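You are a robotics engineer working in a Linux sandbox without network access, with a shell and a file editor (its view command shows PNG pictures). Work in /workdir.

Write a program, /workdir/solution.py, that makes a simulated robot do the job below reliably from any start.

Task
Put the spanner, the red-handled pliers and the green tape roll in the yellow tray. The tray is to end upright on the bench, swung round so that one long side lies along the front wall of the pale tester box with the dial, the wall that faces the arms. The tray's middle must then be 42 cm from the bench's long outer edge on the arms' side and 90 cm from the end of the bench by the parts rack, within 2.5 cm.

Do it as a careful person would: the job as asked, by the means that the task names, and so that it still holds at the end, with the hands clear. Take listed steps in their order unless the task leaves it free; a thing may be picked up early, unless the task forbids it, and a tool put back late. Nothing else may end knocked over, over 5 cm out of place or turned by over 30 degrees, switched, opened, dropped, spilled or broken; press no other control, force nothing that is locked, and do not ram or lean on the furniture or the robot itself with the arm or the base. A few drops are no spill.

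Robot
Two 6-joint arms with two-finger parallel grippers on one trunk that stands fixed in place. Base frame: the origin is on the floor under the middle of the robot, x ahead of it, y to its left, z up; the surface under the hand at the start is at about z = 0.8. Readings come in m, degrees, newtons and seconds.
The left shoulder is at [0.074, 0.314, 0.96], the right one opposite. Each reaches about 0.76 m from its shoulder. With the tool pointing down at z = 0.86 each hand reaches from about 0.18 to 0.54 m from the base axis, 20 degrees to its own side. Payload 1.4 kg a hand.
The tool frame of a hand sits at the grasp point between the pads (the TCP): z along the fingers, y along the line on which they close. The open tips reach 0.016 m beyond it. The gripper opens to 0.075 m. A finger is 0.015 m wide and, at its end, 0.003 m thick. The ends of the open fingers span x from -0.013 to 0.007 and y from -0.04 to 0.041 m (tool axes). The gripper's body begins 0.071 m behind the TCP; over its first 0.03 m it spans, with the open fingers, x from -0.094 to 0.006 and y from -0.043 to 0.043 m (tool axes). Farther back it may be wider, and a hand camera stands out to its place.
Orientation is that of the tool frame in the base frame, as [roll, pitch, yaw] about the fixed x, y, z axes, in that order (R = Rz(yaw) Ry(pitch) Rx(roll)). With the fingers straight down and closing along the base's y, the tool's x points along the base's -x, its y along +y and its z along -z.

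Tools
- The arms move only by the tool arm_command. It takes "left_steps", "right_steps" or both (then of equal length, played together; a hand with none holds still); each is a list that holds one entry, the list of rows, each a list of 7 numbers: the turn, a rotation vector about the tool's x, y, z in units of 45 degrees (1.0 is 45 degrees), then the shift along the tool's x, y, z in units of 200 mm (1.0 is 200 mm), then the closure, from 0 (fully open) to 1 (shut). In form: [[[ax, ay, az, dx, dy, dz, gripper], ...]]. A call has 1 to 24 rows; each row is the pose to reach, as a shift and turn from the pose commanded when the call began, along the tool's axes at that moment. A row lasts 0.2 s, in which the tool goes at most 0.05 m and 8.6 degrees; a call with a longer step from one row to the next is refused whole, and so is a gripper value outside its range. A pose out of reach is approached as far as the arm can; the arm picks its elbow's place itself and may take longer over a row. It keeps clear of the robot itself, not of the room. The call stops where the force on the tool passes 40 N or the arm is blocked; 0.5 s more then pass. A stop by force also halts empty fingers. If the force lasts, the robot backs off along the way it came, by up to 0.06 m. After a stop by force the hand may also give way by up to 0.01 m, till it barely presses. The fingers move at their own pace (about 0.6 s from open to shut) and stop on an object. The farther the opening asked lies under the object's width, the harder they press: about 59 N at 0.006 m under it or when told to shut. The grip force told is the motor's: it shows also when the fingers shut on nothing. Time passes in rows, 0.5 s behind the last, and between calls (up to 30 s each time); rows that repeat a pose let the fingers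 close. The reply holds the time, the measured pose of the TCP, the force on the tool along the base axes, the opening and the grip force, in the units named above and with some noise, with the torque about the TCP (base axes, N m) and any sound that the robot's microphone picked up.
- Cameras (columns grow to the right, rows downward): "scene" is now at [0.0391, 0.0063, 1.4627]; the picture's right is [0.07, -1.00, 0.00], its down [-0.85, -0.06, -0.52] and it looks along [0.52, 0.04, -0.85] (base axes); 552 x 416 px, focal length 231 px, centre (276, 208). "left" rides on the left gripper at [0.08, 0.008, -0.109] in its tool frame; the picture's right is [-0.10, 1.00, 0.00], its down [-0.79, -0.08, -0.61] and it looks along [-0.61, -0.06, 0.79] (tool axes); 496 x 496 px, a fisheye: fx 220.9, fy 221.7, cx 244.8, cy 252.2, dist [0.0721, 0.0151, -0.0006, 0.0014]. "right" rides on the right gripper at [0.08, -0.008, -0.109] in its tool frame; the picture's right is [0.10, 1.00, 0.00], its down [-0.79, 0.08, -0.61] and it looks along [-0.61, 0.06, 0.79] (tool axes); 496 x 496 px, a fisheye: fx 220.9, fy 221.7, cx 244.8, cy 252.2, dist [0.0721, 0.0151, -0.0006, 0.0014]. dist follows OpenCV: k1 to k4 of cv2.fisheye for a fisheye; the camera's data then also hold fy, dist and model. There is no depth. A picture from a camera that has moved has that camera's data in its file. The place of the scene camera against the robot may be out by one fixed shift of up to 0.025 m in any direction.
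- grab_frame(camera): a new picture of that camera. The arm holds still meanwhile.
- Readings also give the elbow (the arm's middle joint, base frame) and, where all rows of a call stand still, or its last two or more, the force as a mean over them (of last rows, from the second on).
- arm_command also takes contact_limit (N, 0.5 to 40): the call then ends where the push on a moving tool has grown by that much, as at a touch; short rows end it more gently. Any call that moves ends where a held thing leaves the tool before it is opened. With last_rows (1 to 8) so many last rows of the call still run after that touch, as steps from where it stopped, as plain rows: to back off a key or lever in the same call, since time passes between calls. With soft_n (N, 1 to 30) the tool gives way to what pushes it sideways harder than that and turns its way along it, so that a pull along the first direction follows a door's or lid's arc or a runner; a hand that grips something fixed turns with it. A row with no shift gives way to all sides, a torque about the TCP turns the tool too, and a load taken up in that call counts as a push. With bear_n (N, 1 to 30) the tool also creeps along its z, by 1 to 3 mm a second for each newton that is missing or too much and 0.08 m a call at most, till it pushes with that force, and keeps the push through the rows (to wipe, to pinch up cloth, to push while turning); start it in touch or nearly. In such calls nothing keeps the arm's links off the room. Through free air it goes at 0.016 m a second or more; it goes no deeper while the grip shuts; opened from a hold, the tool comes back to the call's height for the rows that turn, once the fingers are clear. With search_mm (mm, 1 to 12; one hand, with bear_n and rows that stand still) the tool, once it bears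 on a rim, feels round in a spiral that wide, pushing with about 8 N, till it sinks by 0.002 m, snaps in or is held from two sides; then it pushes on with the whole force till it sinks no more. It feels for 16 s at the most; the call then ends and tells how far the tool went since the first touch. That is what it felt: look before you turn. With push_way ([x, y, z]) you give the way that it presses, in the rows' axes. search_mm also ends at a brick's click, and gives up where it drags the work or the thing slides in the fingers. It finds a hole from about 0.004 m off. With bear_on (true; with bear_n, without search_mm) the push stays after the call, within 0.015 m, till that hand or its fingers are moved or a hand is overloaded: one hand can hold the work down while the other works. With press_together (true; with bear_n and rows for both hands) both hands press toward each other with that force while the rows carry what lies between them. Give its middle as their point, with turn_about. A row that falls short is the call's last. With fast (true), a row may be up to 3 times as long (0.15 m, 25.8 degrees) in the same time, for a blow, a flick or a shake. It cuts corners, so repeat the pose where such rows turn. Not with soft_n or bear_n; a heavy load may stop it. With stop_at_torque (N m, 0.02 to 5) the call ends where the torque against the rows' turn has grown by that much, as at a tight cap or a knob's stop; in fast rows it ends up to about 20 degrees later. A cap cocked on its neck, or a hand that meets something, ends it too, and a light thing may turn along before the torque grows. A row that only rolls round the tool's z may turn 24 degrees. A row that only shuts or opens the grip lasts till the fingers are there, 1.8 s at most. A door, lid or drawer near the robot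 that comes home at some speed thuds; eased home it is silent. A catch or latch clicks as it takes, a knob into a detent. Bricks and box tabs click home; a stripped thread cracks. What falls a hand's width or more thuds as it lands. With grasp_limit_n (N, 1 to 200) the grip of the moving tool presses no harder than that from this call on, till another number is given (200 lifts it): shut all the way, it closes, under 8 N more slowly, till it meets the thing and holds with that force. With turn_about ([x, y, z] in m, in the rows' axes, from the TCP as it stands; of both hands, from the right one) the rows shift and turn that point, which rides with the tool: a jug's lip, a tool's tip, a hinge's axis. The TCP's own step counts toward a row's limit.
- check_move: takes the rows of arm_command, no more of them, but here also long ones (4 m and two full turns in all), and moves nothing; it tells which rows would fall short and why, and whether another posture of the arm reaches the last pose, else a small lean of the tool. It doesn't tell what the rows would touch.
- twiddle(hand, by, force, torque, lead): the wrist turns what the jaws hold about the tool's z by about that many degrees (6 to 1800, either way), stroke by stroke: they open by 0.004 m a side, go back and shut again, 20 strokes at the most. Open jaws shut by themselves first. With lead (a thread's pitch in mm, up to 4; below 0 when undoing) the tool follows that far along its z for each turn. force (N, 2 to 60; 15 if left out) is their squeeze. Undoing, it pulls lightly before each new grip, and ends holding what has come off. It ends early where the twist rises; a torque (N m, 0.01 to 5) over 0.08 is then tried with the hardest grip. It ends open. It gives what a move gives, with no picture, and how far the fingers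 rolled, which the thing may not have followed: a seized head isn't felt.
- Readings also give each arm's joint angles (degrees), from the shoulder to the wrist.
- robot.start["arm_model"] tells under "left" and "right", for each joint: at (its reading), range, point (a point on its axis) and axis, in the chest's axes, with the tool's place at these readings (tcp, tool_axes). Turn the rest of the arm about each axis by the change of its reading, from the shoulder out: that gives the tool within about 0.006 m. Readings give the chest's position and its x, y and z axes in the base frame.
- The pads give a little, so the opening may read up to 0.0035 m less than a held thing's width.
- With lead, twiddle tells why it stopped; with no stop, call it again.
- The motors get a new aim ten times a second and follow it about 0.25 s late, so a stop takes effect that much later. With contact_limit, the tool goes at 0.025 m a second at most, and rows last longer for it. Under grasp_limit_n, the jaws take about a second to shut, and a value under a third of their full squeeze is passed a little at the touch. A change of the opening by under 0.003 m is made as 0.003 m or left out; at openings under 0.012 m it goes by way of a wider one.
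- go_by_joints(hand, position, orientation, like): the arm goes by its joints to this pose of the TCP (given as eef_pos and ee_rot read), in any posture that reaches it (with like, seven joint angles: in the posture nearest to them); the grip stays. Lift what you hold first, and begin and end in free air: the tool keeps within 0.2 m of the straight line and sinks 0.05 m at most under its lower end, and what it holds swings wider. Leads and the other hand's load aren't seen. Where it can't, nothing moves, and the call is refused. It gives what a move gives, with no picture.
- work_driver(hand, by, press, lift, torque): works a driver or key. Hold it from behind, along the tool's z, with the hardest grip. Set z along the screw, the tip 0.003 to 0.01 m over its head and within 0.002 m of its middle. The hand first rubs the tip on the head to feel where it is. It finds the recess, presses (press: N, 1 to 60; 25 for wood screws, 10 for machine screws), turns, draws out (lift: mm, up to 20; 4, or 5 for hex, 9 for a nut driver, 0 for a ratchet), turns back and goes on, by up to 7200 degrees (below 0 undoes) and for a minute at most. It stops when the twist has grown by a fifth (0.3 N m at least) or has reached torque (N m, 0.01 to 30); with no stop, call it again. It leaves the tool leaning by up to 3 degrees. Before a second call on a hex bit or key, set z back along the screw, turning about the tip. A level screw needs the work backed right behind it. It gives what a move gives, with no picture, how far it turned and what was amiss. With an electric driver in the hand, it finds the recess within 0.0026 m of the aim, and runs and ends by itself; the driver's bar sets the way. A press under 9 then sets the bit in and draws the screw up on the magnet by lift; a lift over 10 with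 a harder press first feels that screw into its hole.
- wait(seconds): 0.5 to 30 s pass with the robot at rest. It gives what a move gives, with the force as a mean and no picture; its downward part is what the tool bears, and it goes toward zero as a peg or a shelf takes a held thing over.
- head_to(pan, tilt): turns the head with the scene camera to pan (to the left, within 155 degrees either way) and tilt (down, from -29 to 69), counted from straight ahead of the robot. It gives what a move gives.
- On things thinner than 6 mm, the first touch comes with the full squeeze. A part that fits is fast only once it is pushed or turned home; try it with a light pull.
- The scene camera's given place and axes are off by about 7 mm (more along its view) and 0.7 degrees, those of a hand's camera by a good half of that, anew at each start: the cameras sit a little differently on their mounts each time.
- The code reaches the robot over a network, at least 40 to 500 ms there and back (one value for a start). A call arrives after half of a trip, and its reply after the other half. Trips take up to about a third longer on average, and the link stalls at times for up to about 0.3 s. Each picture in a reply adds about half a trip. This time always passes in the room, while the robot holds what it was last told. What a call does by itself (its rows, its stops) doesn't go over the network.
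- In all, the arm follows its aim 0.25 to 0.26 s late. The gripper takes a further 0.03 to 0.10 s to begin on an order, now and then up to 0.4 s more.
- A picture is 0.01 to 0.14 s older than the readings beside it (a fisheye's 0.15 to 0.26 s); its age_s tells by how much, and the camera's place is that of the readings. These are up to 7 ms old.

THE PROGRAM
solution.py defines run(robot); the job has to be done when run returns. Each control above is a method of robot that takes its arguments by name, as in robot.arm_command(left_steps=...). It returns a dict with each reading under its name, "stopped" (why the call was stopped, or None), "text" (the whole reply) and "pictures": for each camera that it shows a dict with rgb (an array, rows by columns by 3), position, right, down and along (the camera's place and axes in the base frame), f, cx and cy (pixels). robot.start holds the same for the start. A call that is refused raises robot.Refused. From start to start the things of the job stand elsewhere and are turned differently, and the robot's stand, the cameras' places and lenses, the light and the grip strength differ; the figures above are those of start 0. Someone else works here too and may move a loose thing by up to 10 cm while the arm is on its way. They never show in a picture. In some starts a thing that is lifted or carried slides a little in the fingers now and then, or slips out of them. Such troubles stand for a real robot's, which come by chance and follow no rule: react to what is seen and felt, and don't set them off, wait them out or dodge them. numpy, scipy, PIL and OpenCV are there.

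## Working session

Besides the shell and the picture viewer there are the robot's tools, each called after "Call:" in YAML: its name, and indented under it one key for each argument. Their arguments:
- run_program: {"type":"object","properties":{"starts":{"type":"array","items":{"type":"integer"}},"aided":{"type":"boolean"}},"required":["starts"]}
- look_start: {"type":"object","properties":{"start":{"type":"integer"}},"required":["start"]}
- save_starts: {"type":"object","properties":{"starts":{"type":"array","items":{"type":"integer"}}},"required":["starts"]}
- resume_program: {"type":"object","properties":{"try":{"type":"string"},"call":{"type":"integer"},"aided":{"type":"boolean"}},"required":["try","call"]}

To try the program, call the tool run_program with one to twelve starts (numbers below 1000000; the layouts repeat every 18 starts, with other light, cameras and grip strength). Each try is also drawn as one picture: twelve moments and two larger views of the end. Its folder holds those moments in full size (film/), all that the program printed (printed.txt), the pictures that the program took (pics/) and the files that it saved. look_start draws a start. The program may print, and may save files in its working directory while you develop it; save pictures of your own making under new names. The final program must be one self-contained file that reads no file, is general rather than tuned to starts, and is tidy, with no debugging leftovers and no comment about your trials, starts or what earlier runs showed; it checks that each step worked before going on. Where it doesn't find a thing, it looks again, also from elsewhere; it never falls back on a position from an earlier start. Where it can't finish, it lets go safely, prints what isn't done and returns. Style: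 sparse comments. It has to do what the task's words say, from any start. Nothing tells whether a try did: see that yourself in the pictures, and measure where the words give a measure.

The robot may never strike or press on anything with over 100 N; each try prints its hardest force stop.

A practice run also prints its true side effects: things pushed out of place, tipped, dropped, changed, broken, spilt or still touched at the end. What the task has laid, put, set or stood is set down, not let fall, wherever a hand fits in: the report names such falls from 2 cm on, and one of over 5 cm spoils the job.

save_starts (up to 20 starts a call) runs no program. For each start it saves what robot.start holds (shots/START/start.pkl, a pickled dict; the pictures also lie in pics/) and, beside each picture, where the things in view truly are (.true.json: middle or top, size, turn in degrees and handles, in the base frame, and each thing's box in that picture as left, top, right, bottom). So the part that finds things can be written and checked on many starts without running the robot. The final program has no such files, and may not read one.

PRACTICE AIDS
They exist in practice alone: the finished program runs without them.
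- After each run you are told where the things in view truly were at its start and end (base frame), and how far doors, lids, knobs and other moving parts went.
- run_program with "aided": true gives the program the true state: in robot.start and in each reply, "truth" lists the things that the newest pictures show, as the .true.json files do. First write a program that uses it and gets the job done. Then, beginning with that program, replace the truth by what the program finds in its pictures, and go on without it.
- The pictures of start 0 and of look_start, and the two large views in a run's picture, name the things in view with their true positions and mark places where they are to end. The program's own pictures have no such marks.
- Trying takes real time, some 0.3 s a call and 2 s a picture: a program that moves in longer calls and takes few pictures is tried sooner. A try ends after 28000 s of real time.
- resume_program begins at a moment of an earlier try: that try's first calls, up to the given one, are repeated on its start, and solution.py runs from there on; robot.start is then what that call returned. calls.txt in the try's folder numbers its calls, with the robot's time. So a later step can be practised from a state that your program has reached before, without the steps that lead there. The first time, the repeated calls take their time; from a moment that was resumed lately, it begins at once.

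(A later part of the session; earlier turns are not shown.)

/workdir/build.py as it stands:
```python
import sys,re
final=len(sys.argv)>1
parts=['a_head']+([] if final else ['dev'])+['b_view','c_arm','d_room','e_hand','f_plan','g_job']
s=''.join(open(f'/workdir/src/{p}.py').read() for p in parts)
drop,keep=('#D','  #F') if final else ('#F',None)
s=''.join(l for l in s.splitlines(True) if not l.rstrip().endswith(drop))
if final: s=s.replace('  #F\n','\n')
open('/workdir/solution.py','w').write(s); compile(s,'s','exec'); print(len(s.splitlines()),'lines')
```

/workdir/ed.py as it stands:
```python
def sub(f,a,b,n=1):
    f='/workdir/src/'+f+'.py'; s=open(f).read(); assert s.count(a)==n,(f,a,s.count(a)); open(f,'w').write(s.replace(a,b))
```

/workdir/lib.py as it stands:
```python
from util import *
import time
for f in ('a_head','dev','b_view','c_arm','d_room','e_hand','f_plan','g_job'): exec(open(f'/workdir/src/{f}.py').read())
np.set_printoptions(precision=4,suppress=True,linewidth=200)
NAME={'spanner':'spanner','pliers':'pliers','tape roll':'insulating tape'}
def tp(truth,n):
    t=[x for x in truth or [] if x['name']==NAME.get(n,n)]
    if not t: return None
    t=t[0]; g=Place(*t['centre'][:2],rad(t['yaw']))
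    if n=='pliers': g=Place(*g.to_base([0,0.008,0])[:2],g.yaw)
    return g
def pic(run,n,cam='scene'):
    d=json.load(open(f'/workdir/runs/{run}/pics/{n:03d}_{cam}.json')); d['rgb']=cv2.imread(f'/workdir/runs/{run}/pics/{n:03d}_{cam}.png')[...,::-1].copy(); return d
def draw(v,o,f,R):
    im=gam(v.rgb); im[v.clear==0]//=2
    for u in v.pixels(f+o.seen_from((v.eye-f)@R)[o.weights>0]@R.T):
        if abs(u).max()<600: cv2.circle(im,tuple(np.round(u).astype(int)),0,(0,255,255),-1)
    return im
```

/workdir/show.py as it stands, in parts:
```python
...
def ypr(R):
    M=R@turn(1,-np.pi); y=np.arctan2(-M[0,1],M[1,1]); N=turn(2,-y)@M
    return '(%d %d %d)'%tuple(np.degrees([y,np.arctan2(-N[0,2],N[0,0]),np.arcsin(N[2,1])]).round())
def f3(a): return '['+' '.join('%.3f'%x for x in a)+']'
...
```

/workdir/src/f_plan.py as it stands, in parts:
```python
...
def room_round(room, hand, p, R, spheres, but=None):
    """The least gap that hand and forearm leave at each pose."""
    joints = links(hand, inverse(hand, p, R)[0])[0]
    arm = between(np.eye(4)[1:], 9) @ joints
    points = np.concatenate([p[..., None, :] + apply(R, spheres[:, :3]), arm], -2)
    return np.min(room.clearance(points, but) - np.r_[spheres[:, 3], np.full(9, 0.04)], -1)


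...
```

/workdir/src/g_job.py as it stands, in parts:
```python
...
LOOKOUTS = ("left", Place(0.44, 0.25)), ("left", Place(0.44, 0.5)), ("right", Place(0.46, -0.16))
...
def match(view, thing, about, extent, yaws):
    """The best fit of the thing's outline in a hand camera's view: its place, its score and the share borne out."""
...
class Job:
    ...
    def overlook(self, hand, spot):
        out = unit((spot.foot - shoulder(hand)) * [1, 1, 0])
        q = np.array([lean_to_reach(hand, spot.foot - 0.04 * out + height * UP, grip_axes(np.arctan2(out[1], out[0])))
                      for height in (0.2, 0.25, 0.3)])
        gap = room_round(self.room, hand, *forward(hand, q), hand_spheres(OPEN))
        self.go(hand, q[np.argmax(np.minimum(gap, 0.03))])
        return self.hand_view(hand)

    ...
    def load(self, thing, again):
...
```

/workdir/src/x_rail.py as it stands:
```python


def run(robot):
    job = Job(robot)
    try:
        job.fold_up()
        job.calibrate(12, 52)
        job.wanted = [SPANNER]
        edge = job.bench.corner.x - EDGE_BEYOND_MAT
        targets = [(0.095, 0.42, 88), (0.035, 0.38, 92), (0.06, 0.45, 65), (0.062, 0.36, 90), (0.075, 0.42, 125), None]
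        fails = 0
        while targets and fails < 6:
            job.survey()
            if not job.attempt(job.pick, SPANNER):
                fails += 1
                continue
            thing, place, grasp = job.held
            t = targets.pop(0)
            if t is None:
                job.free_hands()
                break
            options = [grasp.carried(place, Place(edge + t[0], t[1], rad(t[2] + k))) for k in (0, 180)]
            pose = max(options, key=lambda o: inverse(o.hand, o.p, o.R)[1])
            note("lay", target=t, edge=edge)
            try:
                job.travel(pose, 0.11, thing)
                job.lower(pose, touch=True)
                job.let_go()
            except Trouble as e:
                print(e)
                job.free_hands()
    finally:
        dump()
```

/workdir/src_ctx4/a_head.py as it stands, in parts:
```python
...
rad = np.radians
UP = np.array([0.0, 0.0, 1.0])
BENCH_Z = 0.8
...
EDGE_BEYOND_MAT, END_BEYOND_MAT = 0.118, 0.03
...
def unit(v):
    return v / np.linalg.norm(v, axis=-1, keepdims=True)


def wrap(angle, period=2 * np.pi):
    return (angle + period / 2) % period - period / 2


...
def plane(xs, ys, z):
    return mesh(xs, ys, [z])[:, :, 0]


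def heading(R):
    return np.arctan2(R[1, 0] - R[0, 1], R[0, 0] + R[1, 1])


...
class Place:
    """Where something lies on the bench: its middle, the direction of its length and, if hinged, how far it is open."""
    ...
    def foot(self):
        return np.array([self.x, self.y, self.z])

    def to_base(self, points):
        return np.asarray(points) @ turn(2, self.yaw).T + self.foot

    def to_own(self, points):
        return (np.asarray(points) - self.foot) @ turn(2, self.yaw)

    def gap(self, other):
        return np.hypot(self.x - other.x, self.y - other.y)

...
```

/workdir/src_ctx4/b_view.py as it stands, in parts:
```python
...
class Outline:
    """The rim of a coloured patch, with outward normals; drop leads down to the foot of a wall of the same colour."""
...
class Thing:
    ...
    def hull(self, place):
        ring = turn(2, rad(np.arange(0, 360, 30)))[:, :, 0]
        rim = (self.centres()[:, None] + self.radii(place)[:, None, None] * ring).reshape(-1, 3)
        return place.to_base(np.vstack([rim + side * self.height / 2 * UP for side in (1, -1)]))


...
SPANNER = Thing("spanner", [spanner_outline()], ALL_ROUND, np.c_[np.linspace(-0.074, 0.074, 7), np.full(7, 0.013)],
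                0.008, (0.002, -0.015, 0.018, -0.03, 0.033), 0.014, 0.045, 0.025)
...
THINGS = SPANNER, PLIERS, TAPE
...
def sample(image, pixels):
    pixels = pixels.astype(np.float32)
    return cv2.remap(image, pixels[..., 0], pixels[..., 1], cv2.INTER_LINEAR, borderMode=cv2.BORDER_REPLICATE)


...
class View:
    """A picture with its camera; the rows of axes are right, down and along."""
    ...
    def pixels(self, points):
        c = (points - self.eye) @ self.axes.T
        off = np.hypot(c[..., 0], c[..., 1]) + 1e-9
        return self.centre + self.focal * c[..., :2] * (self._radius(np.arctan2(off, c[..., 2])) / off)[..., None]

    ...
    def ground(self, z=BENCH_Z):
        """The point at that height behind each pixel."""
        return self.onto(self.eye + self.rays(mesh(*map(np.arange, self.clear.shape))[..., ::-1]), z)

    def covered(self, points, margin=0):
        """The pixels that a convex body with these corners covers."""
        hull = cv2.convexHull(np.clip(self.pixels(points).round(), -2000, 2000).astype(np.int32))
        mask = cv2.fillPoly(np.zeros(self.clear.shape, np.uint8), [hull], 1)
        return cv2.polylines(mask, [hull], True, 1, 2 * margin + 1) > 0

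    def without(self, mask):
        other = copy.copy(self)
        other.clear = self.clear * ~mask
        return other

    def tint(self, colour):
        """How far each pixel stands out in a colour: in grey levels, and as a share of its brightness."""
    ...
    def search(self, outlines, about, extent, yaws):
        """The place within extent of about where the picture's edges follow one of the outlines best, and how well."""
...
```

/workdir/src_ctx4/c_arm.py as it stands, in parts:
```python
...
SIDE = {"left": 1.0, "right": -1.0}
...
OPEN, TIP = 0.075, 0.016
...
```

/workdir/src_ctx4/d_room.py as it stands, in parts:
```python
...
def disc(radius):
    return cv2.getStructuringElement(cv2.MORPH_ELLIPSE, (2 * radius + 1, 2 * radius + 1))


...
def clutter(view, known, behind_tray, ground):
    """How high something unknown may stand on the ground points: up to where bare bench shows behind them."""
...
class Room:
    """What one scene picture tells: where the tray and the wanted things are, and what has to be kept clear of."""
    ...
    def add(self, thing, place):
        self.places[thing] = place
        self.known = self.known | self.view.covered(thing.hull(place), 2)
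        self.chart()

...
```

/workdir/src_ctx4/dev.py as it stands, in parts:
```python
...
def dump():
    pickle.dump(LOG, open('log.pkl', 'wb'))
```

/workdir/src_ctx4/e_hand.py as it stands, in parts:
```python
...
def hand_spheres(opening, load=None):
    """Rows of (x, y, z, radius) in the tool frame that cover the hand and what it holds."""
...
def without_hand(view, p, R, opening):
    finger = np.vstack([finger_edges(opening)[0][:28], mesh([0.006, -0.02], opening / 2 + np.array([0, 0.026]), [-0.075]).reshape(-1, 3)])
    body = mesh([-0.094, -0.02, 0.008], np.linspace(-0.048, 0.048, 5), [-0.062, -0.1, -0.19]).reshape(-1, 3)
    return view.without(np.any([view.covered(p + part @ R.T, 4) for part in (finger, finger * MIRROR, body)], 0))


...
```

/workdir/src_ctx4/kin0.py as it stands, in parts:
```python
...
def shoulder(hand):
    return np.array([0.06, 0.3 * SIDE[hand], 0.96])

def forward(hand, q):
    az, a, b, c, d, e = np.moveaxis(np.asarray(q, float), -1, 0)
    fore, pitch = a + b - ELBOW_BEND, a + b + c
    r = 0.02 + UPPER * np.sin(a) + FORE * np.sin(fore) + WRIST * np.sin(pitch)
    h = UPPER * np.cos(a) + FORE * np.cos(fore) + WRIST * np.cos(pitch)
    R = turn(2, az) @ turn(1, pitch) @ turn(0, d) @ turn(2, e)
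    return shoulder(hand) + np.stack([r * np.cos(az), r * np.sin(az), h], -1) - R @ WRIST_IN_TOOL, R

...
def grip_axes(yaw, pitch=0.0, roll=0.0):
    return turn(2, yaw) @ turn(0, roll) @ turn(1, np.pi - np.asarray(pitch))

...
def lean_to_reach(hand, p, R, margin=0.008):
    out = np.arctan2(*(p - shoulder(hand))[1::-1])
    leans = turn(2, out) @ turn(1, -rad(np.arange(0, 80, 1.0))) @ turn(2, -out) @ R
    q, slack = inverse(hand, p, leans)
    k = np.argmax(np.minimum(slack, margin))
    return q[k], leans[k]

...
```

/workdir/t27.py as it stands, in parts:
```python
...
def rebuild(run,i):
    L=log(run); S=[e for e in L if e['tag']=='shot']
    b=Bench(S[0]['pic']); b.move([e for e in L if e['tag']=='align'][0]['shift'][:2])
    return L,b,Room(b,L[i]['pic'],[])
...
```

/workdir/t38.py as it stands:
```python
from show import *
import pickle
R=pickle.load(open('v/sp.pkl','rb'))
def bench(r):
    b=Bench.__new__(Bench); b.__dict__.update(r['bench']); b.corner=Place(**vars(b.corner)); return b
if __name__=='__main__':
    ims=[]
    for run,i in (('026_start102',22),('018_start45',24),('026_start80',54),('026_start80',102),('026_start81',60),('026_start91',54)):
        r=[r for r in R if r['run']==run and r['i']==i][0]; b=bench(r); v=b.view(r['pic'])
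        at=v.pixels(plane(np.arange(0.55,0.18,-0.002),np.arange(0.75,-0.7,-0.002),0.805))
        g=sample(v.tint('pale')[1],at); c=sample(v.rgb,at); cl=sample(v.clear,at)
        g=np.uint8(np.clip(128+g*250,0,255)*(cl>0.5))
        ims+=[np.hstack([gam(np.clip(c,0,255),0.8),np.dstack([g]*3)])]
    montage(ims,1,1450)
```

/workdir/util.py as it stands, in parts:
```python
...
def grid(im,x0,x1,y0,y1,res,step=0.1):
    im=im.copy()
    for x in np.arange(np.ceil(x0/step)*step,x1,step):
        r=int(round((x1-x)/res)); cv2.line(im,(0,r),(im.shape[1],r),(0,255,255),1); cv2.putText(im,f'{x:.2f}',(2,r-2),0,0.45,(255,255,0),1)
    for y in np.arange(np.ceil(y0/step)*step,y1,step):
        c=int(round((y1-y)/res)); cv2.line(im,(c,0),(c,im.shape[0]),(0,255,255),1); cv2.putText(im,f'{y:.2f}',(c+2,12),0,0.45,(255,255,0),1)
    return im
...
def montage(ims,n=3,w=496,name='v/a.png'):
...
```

View /workdir/v/a.png

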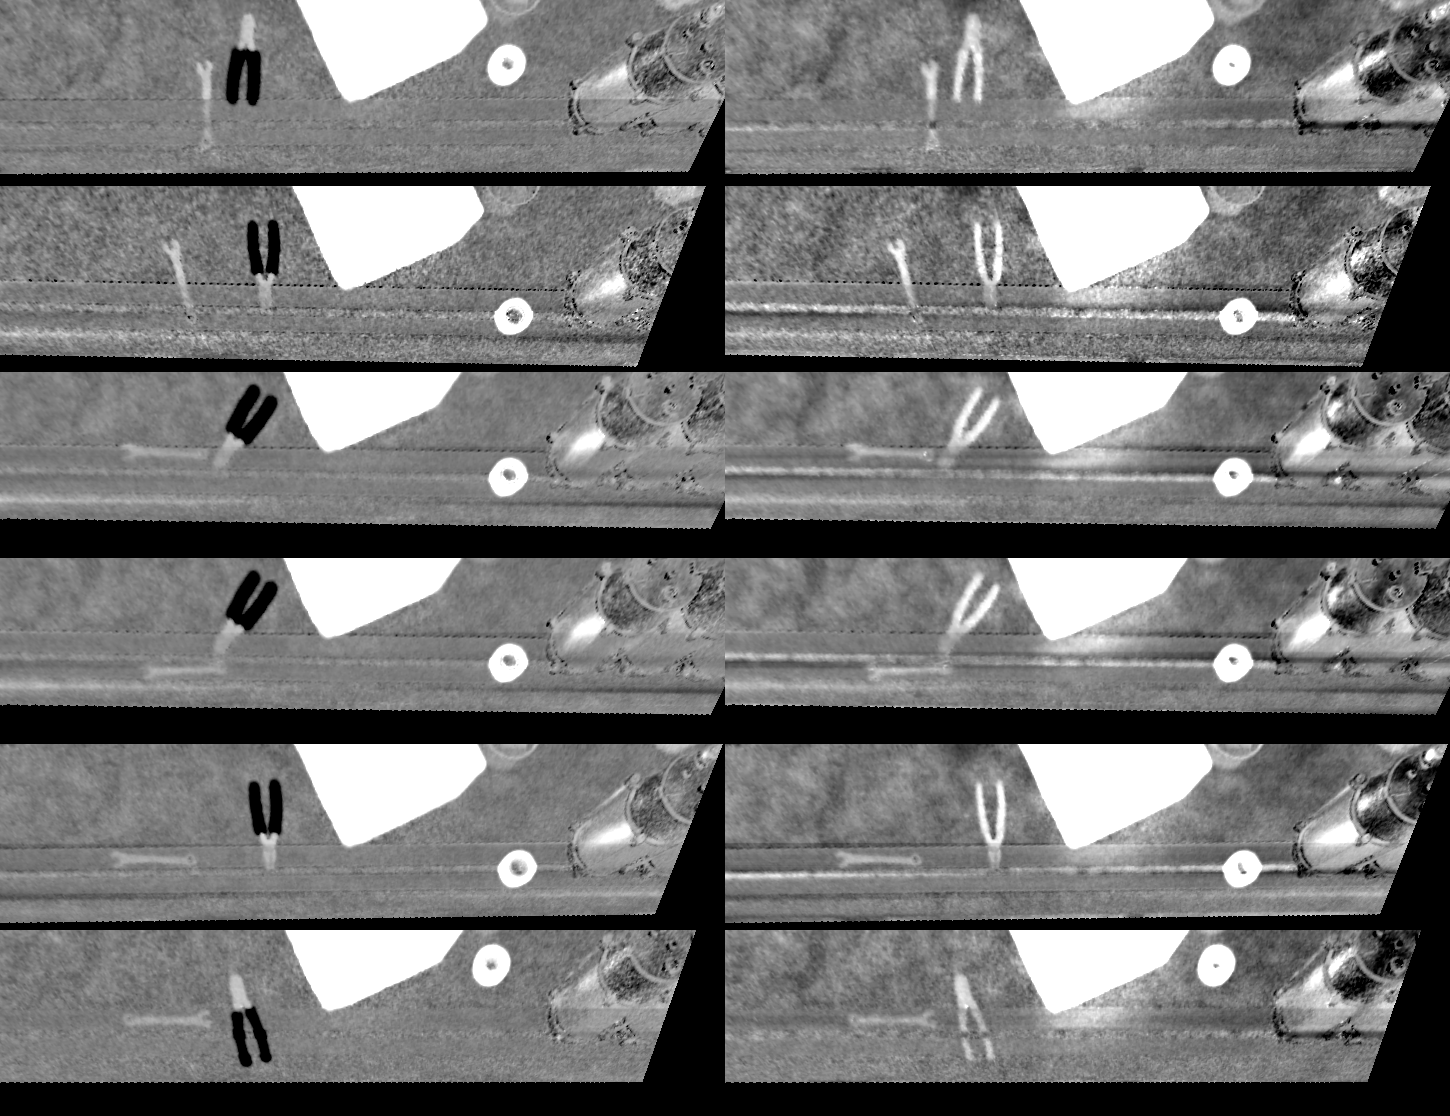

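```bash
cd /workdir && cat > t40.py <<'EOF'
from t38 import *
from multiprocessing import Pool
import sys
cv2.setNumThreads(1)
VARS=[(0.6,0,0),(0.6,2,0.015),(0.4,2,0.015),(0.4,3,0.015),(0.25,2,0.015),(0.25,3,0.015)]
def one(r):
    b=bench(r); want=[t for t in THINGS if t.name in r['wanted'] and t is not SPANNER]
    room=Room(b,r['pic'],want); v=room.view; t=Place(**r['true'])
    tall=clutter(v,room.known,room.behind_tray,v.ground())>0.03
    hidden=room.known|ndimage.binary_dilation(tall,disc(3))
    x,y,_=np.moveaxis(b.corner.to_own(v.ground()),-1,0)
    row=np.clip((x+0.2)/0.001,0,215).astype(int); seen=(v.clear>0)&(y<-0.15)&(y>-1.15)
    L=np.log(v.rgb+8); ch=L[...,1]-0.5*(L[...,0]+L[...,2]); out=[]
    for w,k,edge in VARS:
        f=w*np.log(v.rgb.min(2)+8)+k*ch
        f=np.float32(f-np.nan_to_num(np.float32(ndimage.median(f,np.where(seen,row,-1),np.arange(216))))[row])
        u=v.without(hidden|((x+EDGE_BEYOND_MAT<edge)&(edge>0))); u.tint=lambda c:(None,f)
        p,s=u.search(SPANNER.outlines,t,(0.13,0.13),t.yaw+rad(np.r_[-20:21:4,160:201:4]))
        u2=u.without(u.covered(SPANNER.hull(p),2))
        p2,s2=u2.search(SPANNER.outlines,Place(0.46,0),(0.24,0.7),SPANNER.yaws[::2])
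        out.append((s,s2,p.gap(t),abs(wrap(p.yaw-t.yaw))>1.5,p2.x,p2.y))
    return r['run'],r['i'],np.array(out,float)
if __name__=='__main__':
    seen=set(); sel=[]
    for r in R[::-1]:
        key=(r['run'],round(r['true']['x'],2),round(r['true']['y'],2))
        if key in seen or r['true']['x']<0.2: continue
        seen.add(key); sel.append(r)
    print(len(sel),flush=True)
    with Pool(2) as P: O=P.map(one,sel)
    pickle.dump(O,open('v/sp_o.pkl','wb'))
    A=np.array([o[2] for o in O])
    for j,var in enumerate(VARS):
        m=A[:,j,0]-A[:,j,1]
        print(var,'true min %.2f med %.2f | false max %.2f med %.2f | margin min %.2f 5%% %.2f | wrong %d | flipped %d'%(A[:,j,0].min(),np.median(A[:,j,0]),A[:,j,1].max(),np.median(A[:,j,1]),m.min(),np.percentile(m,5),(m<0).sum(),A[:,j,3].sum()))
EOF
time OMP_NUM_THREADS=1 timeout 570 python3 t40.py
```

```text
86
real	9m30.026s
user	0m2.184s
sys	0m0.325s
```

```bash
cd /workdir && pkill -f t40.py; cat > t41.py <<'EOF'
from t40 import *
t0=time.time(); o=one(R[-1]); print(time.time()-t0); print(o)
EOF
OMP_NUM_THREADS=1 timeout 300 python3 t41.py
```

```text
18.62427282333374
('026_start91', 241, array([[ 0.4627,  0.3139,  0.0085,  1.    ,  0.352 ,  0.04  ],
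       [ 0.5319,  0.3181,  0.0063,  1.    ,  0.402 , -0.072 ],
       [ 0.5292,  0.2734,  0.0063,  1.    ,  0.402 , -0.072 ],
       [ 0.5659,  0.2899,  0.0063,  1.    ,  0.402 , -0.074 ],
       [ 0.5135,  0.235 ,  0.0063,  1.    ,  0.324 ,  0.294 ],
       [ 0.5553,  0.2592,  0.0063,  1.    ,  0.698 , -0.51  ]]))
```

```bash
cd /workdir && (OMP_NUM_THREADS=1 nohup python3 t40.py > v/t40.txt 2>&1 &) ; cat > t42.py <<'EOF'
from show import *
# hand views of the spanner on the rail: brightness and chroma
ims=[]
for run in ('026_start80','026_start81','026_start91'):
    L=log(run); k=0
    for i,e in enumerate(L):
        if e['tag']=='shot': s=e; si=i
        if e['tag']=='sight' and e['extent']<0.03 and s['cam']!='scene':
            g=tp(s['truth'],'spanner')
            if g and np.hypot(*(e['foot'][:2]-g.foot[:2]))<0.04 and e['support']<0.6:
                print(run,i,'s%.2f q%.2f'%(e['score'],e['support']),e['eye'][2].round(3))
                rgb=np.float32(s['pic']['rgb']); Lg=np.log(cv2.GaussianBlur(rgb,(0,0),0.8)+8); ch=Lg[...,1]-0.5*(Lg[...,0]+Lg[...,2])
                c=np.uint8(np.clip(128+(ch-np.median(ch[50:200,150:350]))*1000,0,255))
                ims+=[gam(np.clip(rgb,0,255),0.8)[:300,100:400],np.dstack([c]*3)[:300,100:400]]
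montage(ims[:30],6,250)
EOF
OMP_NUM_THREADS=1 python3 t42.py
```

```text
026_start80 128 s0.52 q0.60 1.025
026_start80 137 s0.53 q0.55 1.042
026_start81 34 s0.58 q0.60 0.933
026_start91 137 s0.38 q0.28 0.942
```

View /workdir/v/a.png

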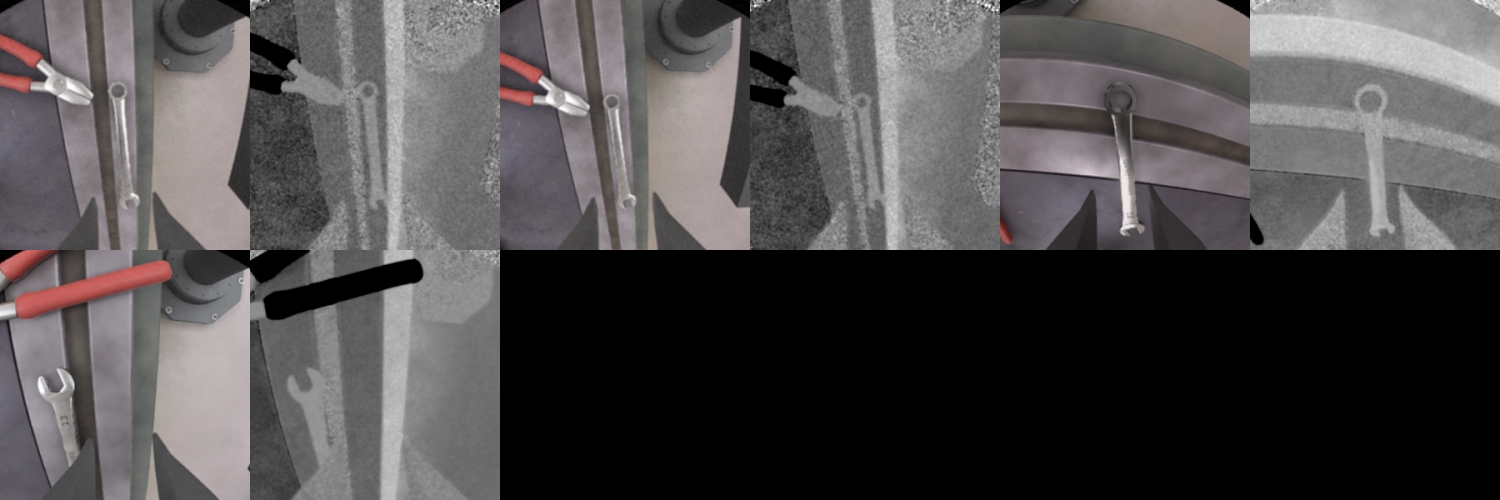

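```bash
cd /workdir && sleep 570; cat v/t40.txt
```

```text
86
```

```bash
cd /workdir && for i in $(seq 56); do if pgrep -f t40.py >/dev/null; then sleep 10; fi; done; cat v/t40.txt
```

```text
86
```

```bash
cd /workdir && ps aux --sort=-%cpu | head -8 | cut -c1-200
```

```text
USER       PID %CPU %MEM    VSZ   RSS TTY      STAT START   TIME COMMAND
root      3647  0.4  0.0      0     0 ?        I    00:48   1:32 [kdamond.0]
root         1  0.3  0.3  65928 13560 ?        S<Ll Dec27   2:15 /process_api --firecracker-init --addr 0.0.0.0:2024 --max-ws-buffer-size 32768 --block-local-connections --log-vsock-port 5002 --contro
root        43  0.0  0.0      0     0 ?        SN   Dec27   0:07 [khugepaged]
```

```bash
cd /workdir && for i in $(seq 56); do if pgrep -f "python3.13 t40.py" >/dev/null; then sleep 10; fi; done; cat v/t40.txt
```

```text
86
(0.6, 0, 0) true min 0.27 med 0.65 | false max 0.45 med 0.36 | margin min -0.17 5% 0.01 | wrong 5 | flipped 3
(0.6, 2, 0.015) true min 0.36 med 0.70 | false max 0.44 med 0.36 | margin min -0.03 5% 0.16 | wrong 1 | flipped 3
(0.4, 2, 0.015) true min 0.36 med 0.68 | false max 0.42 med 0.32 | margin min 0.02 5% 0.21 | wrong 0 | flipped 3
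(0.4, 3, 0.015) true min 0.40 med 0.71 | false max 0.47 med 0.35 | margin min 0.06 5% 0.22 | wrong 0 | flipped 3
(0.25, 2, 0.015) true min 0.36 med 0.66 | false max 0.43 med 0.28 | margin min 0.07 5% 0.24 | wrong 0 | flipped 3
(0.25, 3, 0.015) true min 0.41 med 0.69 | false max 0.47 med 0.32 | margin min 0.10 5% 0.24 | wrong 0 | flipped 3
```

```bash
cd /workdir && cat > t43.py <<'EOF'
from show import *
import glob,os,pickle,random
rows=[]
for d in sorted(glob.glob('runs/0[12]*')):
    run=os.path.basename(d)
    if run<'017' or not os.path.exists(d+'/log.pkl'): continue
    L=log(run); last=None
    for i,e in enumerate(L):
        if e['tag']=='shot': s=e; done=False
        if e['tag']=='sight' and e['name']=='spanner' and not done:
            c=[x for x in L[i:i+2] if x['tag']=='sight']; x=max(c,key=lambda x:x['score']+x['support']); done=True
            g=tp(s.get('truth'),'spanner')
            ok=(np.hypot(*(x['foot'][:2]-g.foot[:2]))<0.04) if g else (x['score']>0.45 and x['support']>0.38)
            rows.append(dict(run=run,i=i,shot={k:s[k] for k in ('pic','cam','now')},ok=ok,g=vars(g) if g else None,look=c[-1]['extent']>0.2,**{k:x[k] for k in('foot','R','score','support','eye')}))
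good=sorted([r for r in rows if r['ok']],key=lambda r:r['score']+r['support'])
random.seed(1); sel=good[:45]+random.sample(good[45:],25)+[r for r in rows if not r['ok']]
print(len(rows),len(good),len(sel)); pickle.dump(sel,open('v/hs.pkl','wb'))
for r in sel:
    if not r['ok']: print(r['run'],r['i'],r['look'],f3(r['foot']),'s%.2f q%.2f'%(r['score'],r['support']),r['g'] and f3([r['g']['x'],r['g']['y']]))
EOF
OMP_NUM_THREADS=1 python3 t43.py
```

```text
347 314 103
017_start30 187 False [0.263 0.254 0.807] s0.50 q0.32 None
018_start94 35 False [0.321 0.403 0.798] s0.44 q0.33 None
019_start46 30 False [0.313 0.557 0.808] s0.38 q0.34 None
020_start46 31 False [0.465 -0.026 0.793] s0.51 q0.36 None
022_start55 31 False [0.297 -0.262 0.808] s0.45 q0.34 None
023_start71 35 False [0.266 0.406 0.802] s0.41 q0.31 None
024_start84 48 False [0.390 0.327 0.794] s0.44 q0.31 None
025_start102 30 False [0.319 0.323 0.803] s0.42 q0.46 None
026_start102 28 False [0.246 -0.543 0.803] s0.49 q0.29 [0.335 0.332]
026_start102 38 True [0.646 0.468 0.793] s0.46 q0.55 [0.335 0.332]
026_start102 42 True [0.278 0.760 0.801] s0.47 q0.36 [0.335 0.332]
026_start102 48 True [0.329 -0.083 0.812] s0.40 q0.32 [0.335 0.332]
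026_start102 61 False [0.247 -0.508 0.812] s0.53 q0.29 [0.335 0.332]
026_start102 71 True [0.644 0.463 0.800] s0.46 q0.53 [0.335 0.332]
026_start102 75 True [0.277 0.754 0.805] s0.48 q0.35 [0.335 0.332]
026_start102 81 True [0.328 -0.075 0.792] s0.40 q0.32 [0.335 0.332]
026_start102 94 False [0.211 -0.612 0.802] s0.60 q0.50 [0.335 0.332]
026_start102 106 False [0.250 -0.513 0.796] s0.49 q0.36 [0.335 0.332]
026_start80 60 False [0.390 0.564 0.792] s0.46 q0.42 [0.382 0.418]
026_start80 108 False [0.327 0.776 0.804] s0.38 q0.33 [0.321 0.378]
026_start80 117 True [0.384 0.180 0.805] s0.46 q0.41 [0.321 0.378]
026_start81 67 False [0.263 -0.518 0.799] s0.51 q0.32 [0.320 0.436]
026_start81 123 False [0.257 -0.570 0.793] s0.50 q0.39 [0.077 0.726]
026_start81 133 True [0.326 0.120 0.790] s0.46 q0.50 [0.077 0.726]
026_start81 137 True [0.277 0.701 0.817] s0.46 q0.34 [0.077 0.726]
026_start81 143 True [0.334 -0.150 0.801] s0.39 q0.33 [0.077 0.726]
026_start81 156 False [0.264 -0.550 0.806] s0.45 q0.35 [0.077 0.726]
026_start81 165 True [0.325 0.121 0.797] s0.47 q0.49 [0.077 0.726]
026_start81 169 True [0.277 0.702 0.817] s0.45 q0.34 [0.077 0.726]
026_start81 175 True [0.334 -0.005 0.811] s0.39 q0.34 [0.077 0.726]
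026_start81 189 False [0.265 -0.556 0.792] s0.45 q0.35 [0.077 0.726]
026_start91 61 False [0.313 0.034 0.813] s0.43 q0.35 [0.372 0.417]
026_start91 75 False [0.365 0.044 0.814] s0.41 q0.32 [0.372 0.417]
```

```bash
cd /workdir && cat > t44.py <<'EOF'
from show import *
import pickle,sys
from multiprocessing import Pool
cv2.setNumThreads(1)
H=pickle.load(open('v/hs.pkl','rb'))
VARS=[(0.6,0,0),(0.4,2,0),(0.4,2,3),(0.3,2.5,5),(0.3,2.5,8)]
def hview(r):
    s=r['shot']; nw=s['now']; h=s['cam']; v=View(s['pic']); v.eye=r['eye']
    v=without_hand(v,np.array(nw[h+'_eef_pos']),Rotation.from_euler('xyz',nw[h+'_ee_rot'],degrees=True).as_matrix(),nw[h+'_width'])
    return v.without(ndimage.binary_dilation(v.tint("red")[1] > 0.3, disc(3)))
def one(r):
    v=hview(r); L=np.log(v.rgb+8); ch=L[...,1]-0.5*(L[...,0]+L[...,2]); cl=cv2.GaussianBlur(v.rgb[...,1]-0.5*(v.rgb[...,0]+v.rgb[...,2]),(0,0),0.7); out=[]
    about=Place(*r['foot'][:2],heading(r['R']),r['foot'][2])
    for w,k,c in VARS:
        u=copy.copy(v); T=(v.rgb.min(2)+c*cl,np.float32(w*np.log(v.rgb.min(2)+8)+k*ch)); u.tint=lambda c:T
        p,s,q=match(u,SPANNER,about,0.025,about.yaw+rad(np.arange(-12,13,2))) if r['ok'] else match(u,SPANNER,about,0.14,SPANNER.yaws[::2])
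        out.append((s,q,*about.to_own(p.foot),wrap(p.yaw-about.yaw)))
    return np.array(out)
if __name__=='__main__':
    with Pool(2) as P: A=np.array(P.map(one,H))
    pickle.dump(A,open('v/hs_o.pkl','wb')); ok=np.array([r['ok'] for r in H])
    for j,var in enumerate(VARS):
        T,F=A[ok,j],A[~ok,j]
        print(var,'true s',np.percentile(T[:,0],[0,5,25,50]).round(2),'q',np.percentile(T[:,1],[0,5,25,50]).round(2),'| false s',np.percentile(F[:,0],[50,90,100]).round(2),'q',np.percentile(F[:,1],[50,90,100]).round(2),'| d mm',(np.percentile(abs(T[:,2:5]),90,0)*1e3).round(1))
EOF
time OMP_NUM_THREADS=1 timeout 570 python3 t44.py
```

```text
(0.6, 0, 0) true s [0.39 0.48 0.54 0.62] q [0.35 0.46 0.59 0.67] | false s [0.47 0.58 0.95] q [0.36 0.57 0.89] | d mm [6.7 0.7 4.2]
(0.4, 2, 0) true s [0.4  0.5  0.58 0.67] q [0.35 0.45 0.59 0.68] | false s [0.42 0.55 0.57] q [0.35 0.63 0.77] | d mm [9.7 0.7 4.4]
(0.4, 2, 3) true s [0.4  0.5  0.58 0.67] q [0.36 0.47 0.6  0.71] | false s [0.42 0.55 0.57] q [0.43 0.61 0.82] | d mm [11.2  0.8  4.6]
(0.3, 2.5, 5) true s [0.4  0.53 0.6  0.7 ] q [0.36 0.51 0.62 0.73] | false s [0.44 0.56 0.64] q [0.51 0.69 0.85] | d mm [11.3  1.1  5.3]
(0.3, 2.5, 8) true s [0.4  0.53 0.6  0.7 ] q [0.36 0.54 0.66 0.76] | false s [0.44 0.56 0.64] q [0.56 0.73 0.9 ] | d mm [11.3  1.1  4.8]
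real	2m25.978s
user	4m26.038s
sys	0m0.522s
```

```bash
cd /workdir && cat > t45.py <<'EOF'
from t44 import *
A=pickle.load(open('v/hs_o.pkl','rb'))
for r,a in zip(H,A):
    if not r['ok'] or a[3,0]<0.55:
        about=Place(*r['foot'][:2],heading(r['R']),r['foot'][2])
        print('T' if r['ok'] else 'F',r['run'][1:],r['i'],'L' if r['look'] else ' ','z%.2f'%r['eye'][2],' | '.join('s%.2f q%.2f %s'%(a[j,0],a[j,1],f3(about.to_base(a[j,2:5])[:2])) for j in (0,1,3)),r['g'] and f3([r['g']['x'],r['g']['y']]) or '')
EOF
OMP_NUM_THREADS=1 python3 t45.py
```

```text
T 26_start91 137   z0.94 s0.39 q0.35 [0.359 0.413] | s0.40 q0.35 [0.359 0.413] | s0.40 q0.36 [0.359 0.413] [0.361 0.411]
T 25_start99 46   z0.91 s0.46 q0.45 [0.350 0.360] | s0.47 q0.45 [0.350 0.360] | s0.54 q0.59 [0.346 0.367] 
T 25_start102 71   z0.85 s0.49 q0.49 [0.354 0.327] | s0.52 q0.44 [0.354 0.327] | s0.52 q0.51 [0.355 0.327] 
T 26_start81 44   z0.91 s0.45 q0.45 [0.350 0.361] | s0.49 q0.46 [0.346 0.359] | s0.55 q0.65 [0.352 0.368] [0.348 0.372]
T 24_start91 35   z0.95 s0.49 q0.45 [0.430 0.333] | s0.48 q0.45 [0.430 0.333] | s0.48 q0.45 [0.430 0.333] 
T 21_start59 35   z0.96 s0.50 q0.55 [0.546 0.488] | s0.53 q0.55 [0.546 0.488] | s0.54 q0.54 [0.546 0.487] 
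T 24_start80 35   z0.94 s0.54 q0.56 [0.444 0.499] | s0.54 q0.56 [0.444 0.499] | s0.54 q0.56 [0.444 0.499] 
T 17_start30 65   z0.87 s0.50 q0.61 [0.348 0.328] | s0.52 q0.59 [0.348 0.328] | s0.53 q0.68 [0.349 0.328] 
F 17_start30 187   z0.94 s0.50 q0.33 [0.259 0.254] | s0.50 q0.72 [0.334 0.330] | s0.53 q0.73 [0.334 0.330] 
F 18_start94 35   z0.95 s0.44 q0.31 [0.320 0.409] | s0.40 q0.31 [0.320 0.409] | s0.37 q0.34 [0.322 0.404] 
F 19_start46 30   z1.02 s0.39 q0.34 [0.313 0.557] | s0.33 q0.33 [0.386 0.509] | s0.33 q0.44 [0.386 0.506] 
F 20_start46 31   z1.02 s0.95 q0.89 [0.512 0.054] | s0.51 q0.34 [0.489 -0.077] | s0.57 q0.64 [0.438 0.036] 
F 22_start55 31   z1.05 s0.39 q0.36 [0.295 -0.278] | s0.34 q0.28 [0.286 -0.135] | s0.40 q0.57 [0.289 -0.135] 
F 23_start71 35   z0.94 s0.41 q0.30 [0.266 0.394] | s0.38 q0.32 [0.347 0.520] | s0.43 q0.34 [0.252 0.561] 
F 24_start84 48   z0.90 s0.44 q0.31 [0.390 0.327] | s0.56 q0.67 [0.338 0.328] | s0.58 q0.70 [0.339 0.328] 
F 25_start102 30   z1.02 s0.50 q0.36 [0.254 0.252] | s0.57 q0.77 [0.330 0.328] | s0.64 q0.85 [0.330 0.328] 
F 26_start102 28   z1.03 s0.50 q0.57 [0.244 -0.652] | s0.32 q0.40 [0.378 -0.430] | s0.30 q0.47 [0.347 -0.547] [0.335 0.332]
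F 26_start102 38 L z1.17 s0.47 q0.57 [0.711 0.540] | s0.46 q0.41 [0.746 0.550] | s0.51 q0.53 [0.750 0.556] [0.335 0.332]
F 26_start102 42 L z1.09 s0.48 q0.36 [0.278 0.755] | s0.50 q0.50 [0.378 0.915] | s0.47 q0.55 [0.379 0.924] [0.335 0.332]
F 26_start102 48 L z1.10 s0.43 q0.32 [0.440 -0.072] | s0.36 q0.35 [0.284 -0.119] | s0.46 q0.43 [0.432 -0.095] [0.335 0.332]
F 26_start102 61   z0.99 s0.51 q0.26 [0.254 -0.557] | s0.43 q0.48 [0.371 -0.626] | s0.40 q0.47 [0.372 -0.626] [0.335 0.332]
F 26_start102 71 L z1.17 s0.50 q0.55 [0.710 0.537] | s0.41 q0.45 [0.719 0.464] | s0.47 q0.53 [0.772 0.579] [0.335 0.332]
F 26_start102 75 L z1.10 s0.48 q0.35 [0.277 0.755] | s0.49 q0.49 [0.379 0.921] | s0.49 q0.53 [0.379 0.927] [0.335 0.332]
F 26_start102 81 L z1.10 s0.38 q0.34 [0.393 0.063] | s0.39 q0.32 [0.429 -0.078] | s0.49 q0.47 [0.429 -0.099] [0.335 0.332]
F 26_start102 94   z0.96 s0.60 q0.50 [0.212 -0.618] | s0.46 q0.34 [0.299 -0.658] | s0.41 q0.38 [0.299 -0.657] [0.335 0.332]
F 26_start102 106   z1.00 s0.49 q0.35 [0.250 -0.513] | s0.38 q0.45 [0.370 -0.462] | s0.35 q0.41 [0.370 -0.461] [0.335 0.332]
F 26_start80 60   z1.03 s0.44 q0.43 [0.378 0.574] | s0.39 q0.42 [0.390 0.564] | s0.37 q0.49 [0.392 0.564] [0.382 0.418]
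F 26_start80 108   z0.97 s0.42 q0.37 [0.389 0.826] | s0.38 q0.36 [0.333 0.879] | s0.37 q0.55 [0.367 0.921] [0.321 0.378]
F 26_start80 117 L z1.17 s0.44 q0.41 [0.388 0.169] | s0.55 q0.40 [0.409 0.036] | s0.56 q0.62 [0.424 0.007] [0.321 0.378]
F 26_start81 67   z1.04 s0.60 q0.55 [0.391 -0.412] | s0.57 q0.54 [0.387 -0.411] | s0.55 q0.54 [0.388 -0.412] [0.320 0.436]
F 26_start81 123   z1.03 s0.50 q0.38 [0.256 -0.565] | s0.42 q0.26 [0.373 -0.472] | s0.44 q0.43 [0.374 -0.471] [0.077 0.726]
F 26_start81 133 L z1.11 s0.47 q0.44 [0.442 0.020] | s0.48 q0.32 [0.226 0.195] | s0.49 q0.62 [0.234 0.207] [0.077 0.726]
F 26_start81 137 L z1.10 s0.44 q0.35 [0.274 0.729] | s0.39 q0.32 [0.274 0.747] | s0.37 q0.40 [0.244 0.678] [0.077 0.726]
F 26_start81 143 L z1.14 s0.45 q0.31 [0.402 -0.025] | s0.38 q0.33 [0.360 -0.248] | s0.40 q0.69 [0.457 -0.084] [0.077 0.726]
F 26_start81 156   z1.00 s0.58 q0.63 [0.308 -0.708] | s0.51 q0.66 [0.306 -0.700] | s0.38 q0.50 [0.383 -0.542] [0.077 0.726]
F 26_start81 165 L z1.11 s0.47 q0.45 [0.449 0.032] | s0.47 q0.35 [0.226 0.181] | s0.49 q0.66 [0.236 0.193] [0.077 0.726]
F 26_start81 169 L z1.11 s0.45 q0.35 [0.274 0.734] | s0.40 q0.32 [0.277 0.692] | s0.38 q0.32 [0.243 0.683] [0.077 0.726]
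F 26_start81 175 L z1.14 s0.47 q0.47 [0.334 0.121] | s0.41 q0.34 [0.455 -0.073] | s0.41 q0.63 [0.453 -0.080] [0.077 0.726]
F 26_start81 189   z1.05 s0.59 q0.58 [0.395 -0.407] | s0.55 q0.43 [0.377 -0.401] | s0.52 q0.51 [0.382 -0.403] [0.077 0.726]
F 26_start91 61   z1.03 s0.43 q0.34 [0.313 0.035] | s0.36 q0.33 [0.363 0.014] | s0.32 q0.32 [0.364 0.011] [0.372 0.417]
F 26_start91 75   z1.02 s0.41 q0.31 [0.363 -0.097] | s0.52 q0.33 [0.477 0.113] | s0.52 q0.39 [0.467 -0.069] [0.372 0.417]
```

```bash
cd /workdir && cp -r src src_ctx5 && cat > e1.py <<'EOF'
from ed import sub
sub('b_view','''    return Outline("pale", np.vstack''','''    return Outline("steel", np.vstack''')
sub('b_view','''        self.stripes = 0.0
''','''        self.stripes = {"pale": 0.0, "steel": 0.0}
''')
sub('b_view','''        if colour == "pale":
            return self.rgb.min(2), 0.6 * np.log(self.rgb.min(2) + 8) - self.stripes
''','''        if colour in self.stripes:
            # Steel is paler than the mat, and less lilac than both mat and rail.
            logs = np.log(self.rgb + 8)
            share = 0.6 * logs.min(2) if colour == "pale" else 0.35 * logs.min(2) + logs @ np.float32([-1.25, 2.5, -1.25])
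            return self.rgb.min(2), share - self.stripes[colour]
''')
sub('b_view','outline.colour != "pale"','outline.colour != "steel"',2)
sub('d_room','''        profile = ndimage.median(view.tint("pale")[1], np.where(seen, row, -1), np.arange(216))
        view.stripes = np.nan_to_num(np.float32(profile))[row]
''','''        for colour in view.stripes:
            profile = ndimage.median(view.tint(colour)[1], np.where(seen, row, -1), np.arange(216))
            view.stripes[colour] = np.nan_to_num(np.float32(profile))[row]
''')
sub('d_room','''            hidden = self.known
            if thing is SPANNER:
                tall = clutter(self.view, self.known, self.behind_tray, self.view.ground()) > 0.03
                hidden = hidden | ndimage.binary_dilation(tall, disc(3))
''','''            hidden, least = self.known, 0.33
            if thing is SPANNER:
                seen = self.view.ground()
                tall = clutter(self.view, self.known, self.behind_tray, seen) > 0.03
                hidden, least = hidden | ndimage.binary_dilation(tall, disc(3)) | (bench.inland(seen) < 0.015), 0.45
''')
sub('d_room','if score > 0.33:','if score > least:')
sub('g_job','''LOOKOUTS = ("left", Place(0.44, 0.25)), ("left", Place(0.44, 0.5)), ("right", Place(0.46, -0.16))
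''','''LOOKOUTS = ("left", 0.13, 0.27), ("left", 0.13, 0.5), ("left", 0.26, 0.38), ("right", 0.18, -0.16)  # hand, inland, y
''')
sub('g_job','''        place, refuted = self.room.places.pop(thing, None), self.refuted.pop(thing, None)
        if place and not (refuted and refuted.gap(place) < 0.04):
            return place
        for hand, spot in LOOKOUTS:
            view = self.overlook(hand, spot)
''','''        place = self.room.places.pop(thing, None)
        if place and thing not in self.refuted:
            return place
        self.refuted.discard(thing)
        for hand, inland, y in LOOKOUTS:
            spot = Place(inland - self.bench.inland([0, y, BENCH_Z]), y)
            view = self.overlook(hand, spot)
''')
sub('g_job','self.refuted[thing] = expected','self.refuted.add(thing)')
sub('g_job','list(THINGS), {}, []','list(THINGS), set(), []')
EOF
python3 e1.py && python3 build.py && cat > t46.py <<'EOF'
from t27 import *
ims=[]
for run in ('026_start102','026_start80'):
    L=log(run); i=[k for k,e in enumerate(L) if e['tag']=='shot' and e['cam']=='scene'][3]
    L,b,room=rebuild(run,i); edge=-b.inland([0,0,0.8]); print(edge)
    hp={h:[e for e in L if e['tag']=='shot' and e['cam']==h][0] for h in SIDE if any(e['tag']=='shot' and e['cam']==h for e in L)}
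    G=plane(np.arange(0.75,edge,-0.004),np.arange(0.8,-0.5,-0.004),0.8); tot=[]
    for hand,inl,y in LOOKOUTS:
        if hand not in hp: continue
        spot=Place(inl-b.inland([0,y,0.8]),y)
        out = unit((spot.foot - shoulder(hand)) * [1, 1, 0])
        q = np.array([lean_to_reach(hand, spot.foot - 0.04 * out + height * UP, grip_axes(np.arctan2(out[1], out[0]))) for height in (0.2, 0.25, 0.3)])
        gap = room_round(room, hand, *forward(hand, q), hand_spheres(OPEN)); k=np.argmax(np.minimum(gap,0.03)); p,R=forward(hand,q[k])
        print(hand,inl,y,gap.round(3),f3(p),ypr(R))
        s=hp[hand]; nw=s['now']; p0=np.array(nw[hand+'_eef_pos']); R0=Rotation.from_euler('xyz',nw[hand+'_ee_rot'],degrees=True).as_matrix()
        v=View(s['pic']); v=without_hand(v,p0,R0,0.075); v.eye=p+R@R0.T@(v.eye-p0); v.axes=v.axes@R0@R.T
        tot.append((sample(v.clear,v.pixels(G))>0.99)&(abs(G[...,0]-spot.x)<0.35)&(abs(G[...,1]-spot.y)<0.35))
    im=np.zeros(G.shape[:2]+(3,),np.uint8)
    for m,c in zip(tot,((120,0,0),(0,120,0),(0,0,200),(120,120,0))): im[m]+=np.uint8(c)
    ims.append(grid(cv2.resize(im,None,fx=2,fy=2),edge,0.75,-0.5,0.8,0.002))
montage(ims,1,900)
EOF
python3 t46.py
```

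```text
1269 lines
0.2364943900136945
left 0.13 0.27 [-0.016  0.01   0.041] [0.326 0.274 1.100] (-6 20 0)
left 0.13 0.5 [0.134 0.157 0.174] [0.331 0.478 1.000] (33 0 0)
left 0.26 0.38 [-0.029  0.007  0.024] [0.456 0.373 1.100] (10 25 0)
right 0.18 -0.16 [0.102 0.125 0.123] [0.380 -0.175 1.000] (21 2 0)
0.2785972964395055
left 0.13 0.27 [-0.001  0.029  0.067] [0.373 0.273 1.100] (-5 20 0)
left 0.13 0.5 [0.136 0.152 0.185] [0.381 0.480 1.000] (29 4 0)
left 0.26 0.38 [0.037 0.056 0.068] [0.504 0.373 1.000] (9 14 0)
```

View /workdir/v/a.png

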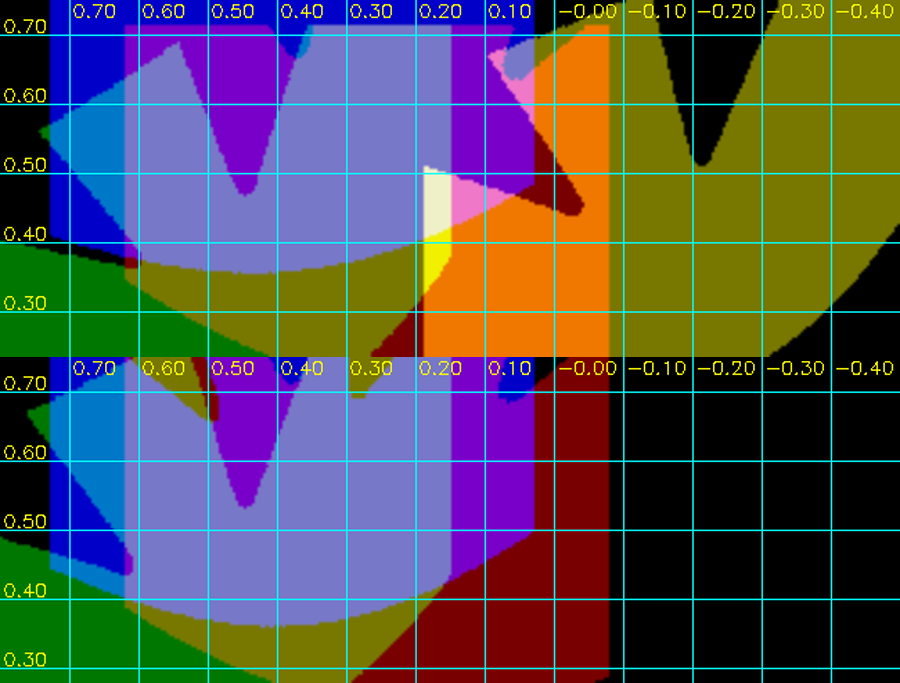

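```bash
cd /workdir && sed -i 's/(0.035, 0.38, 92), //' src/x_rail.py && python3 build.py && cat src/x_rail.py >> solution.py
```

```text
1269 lines
```

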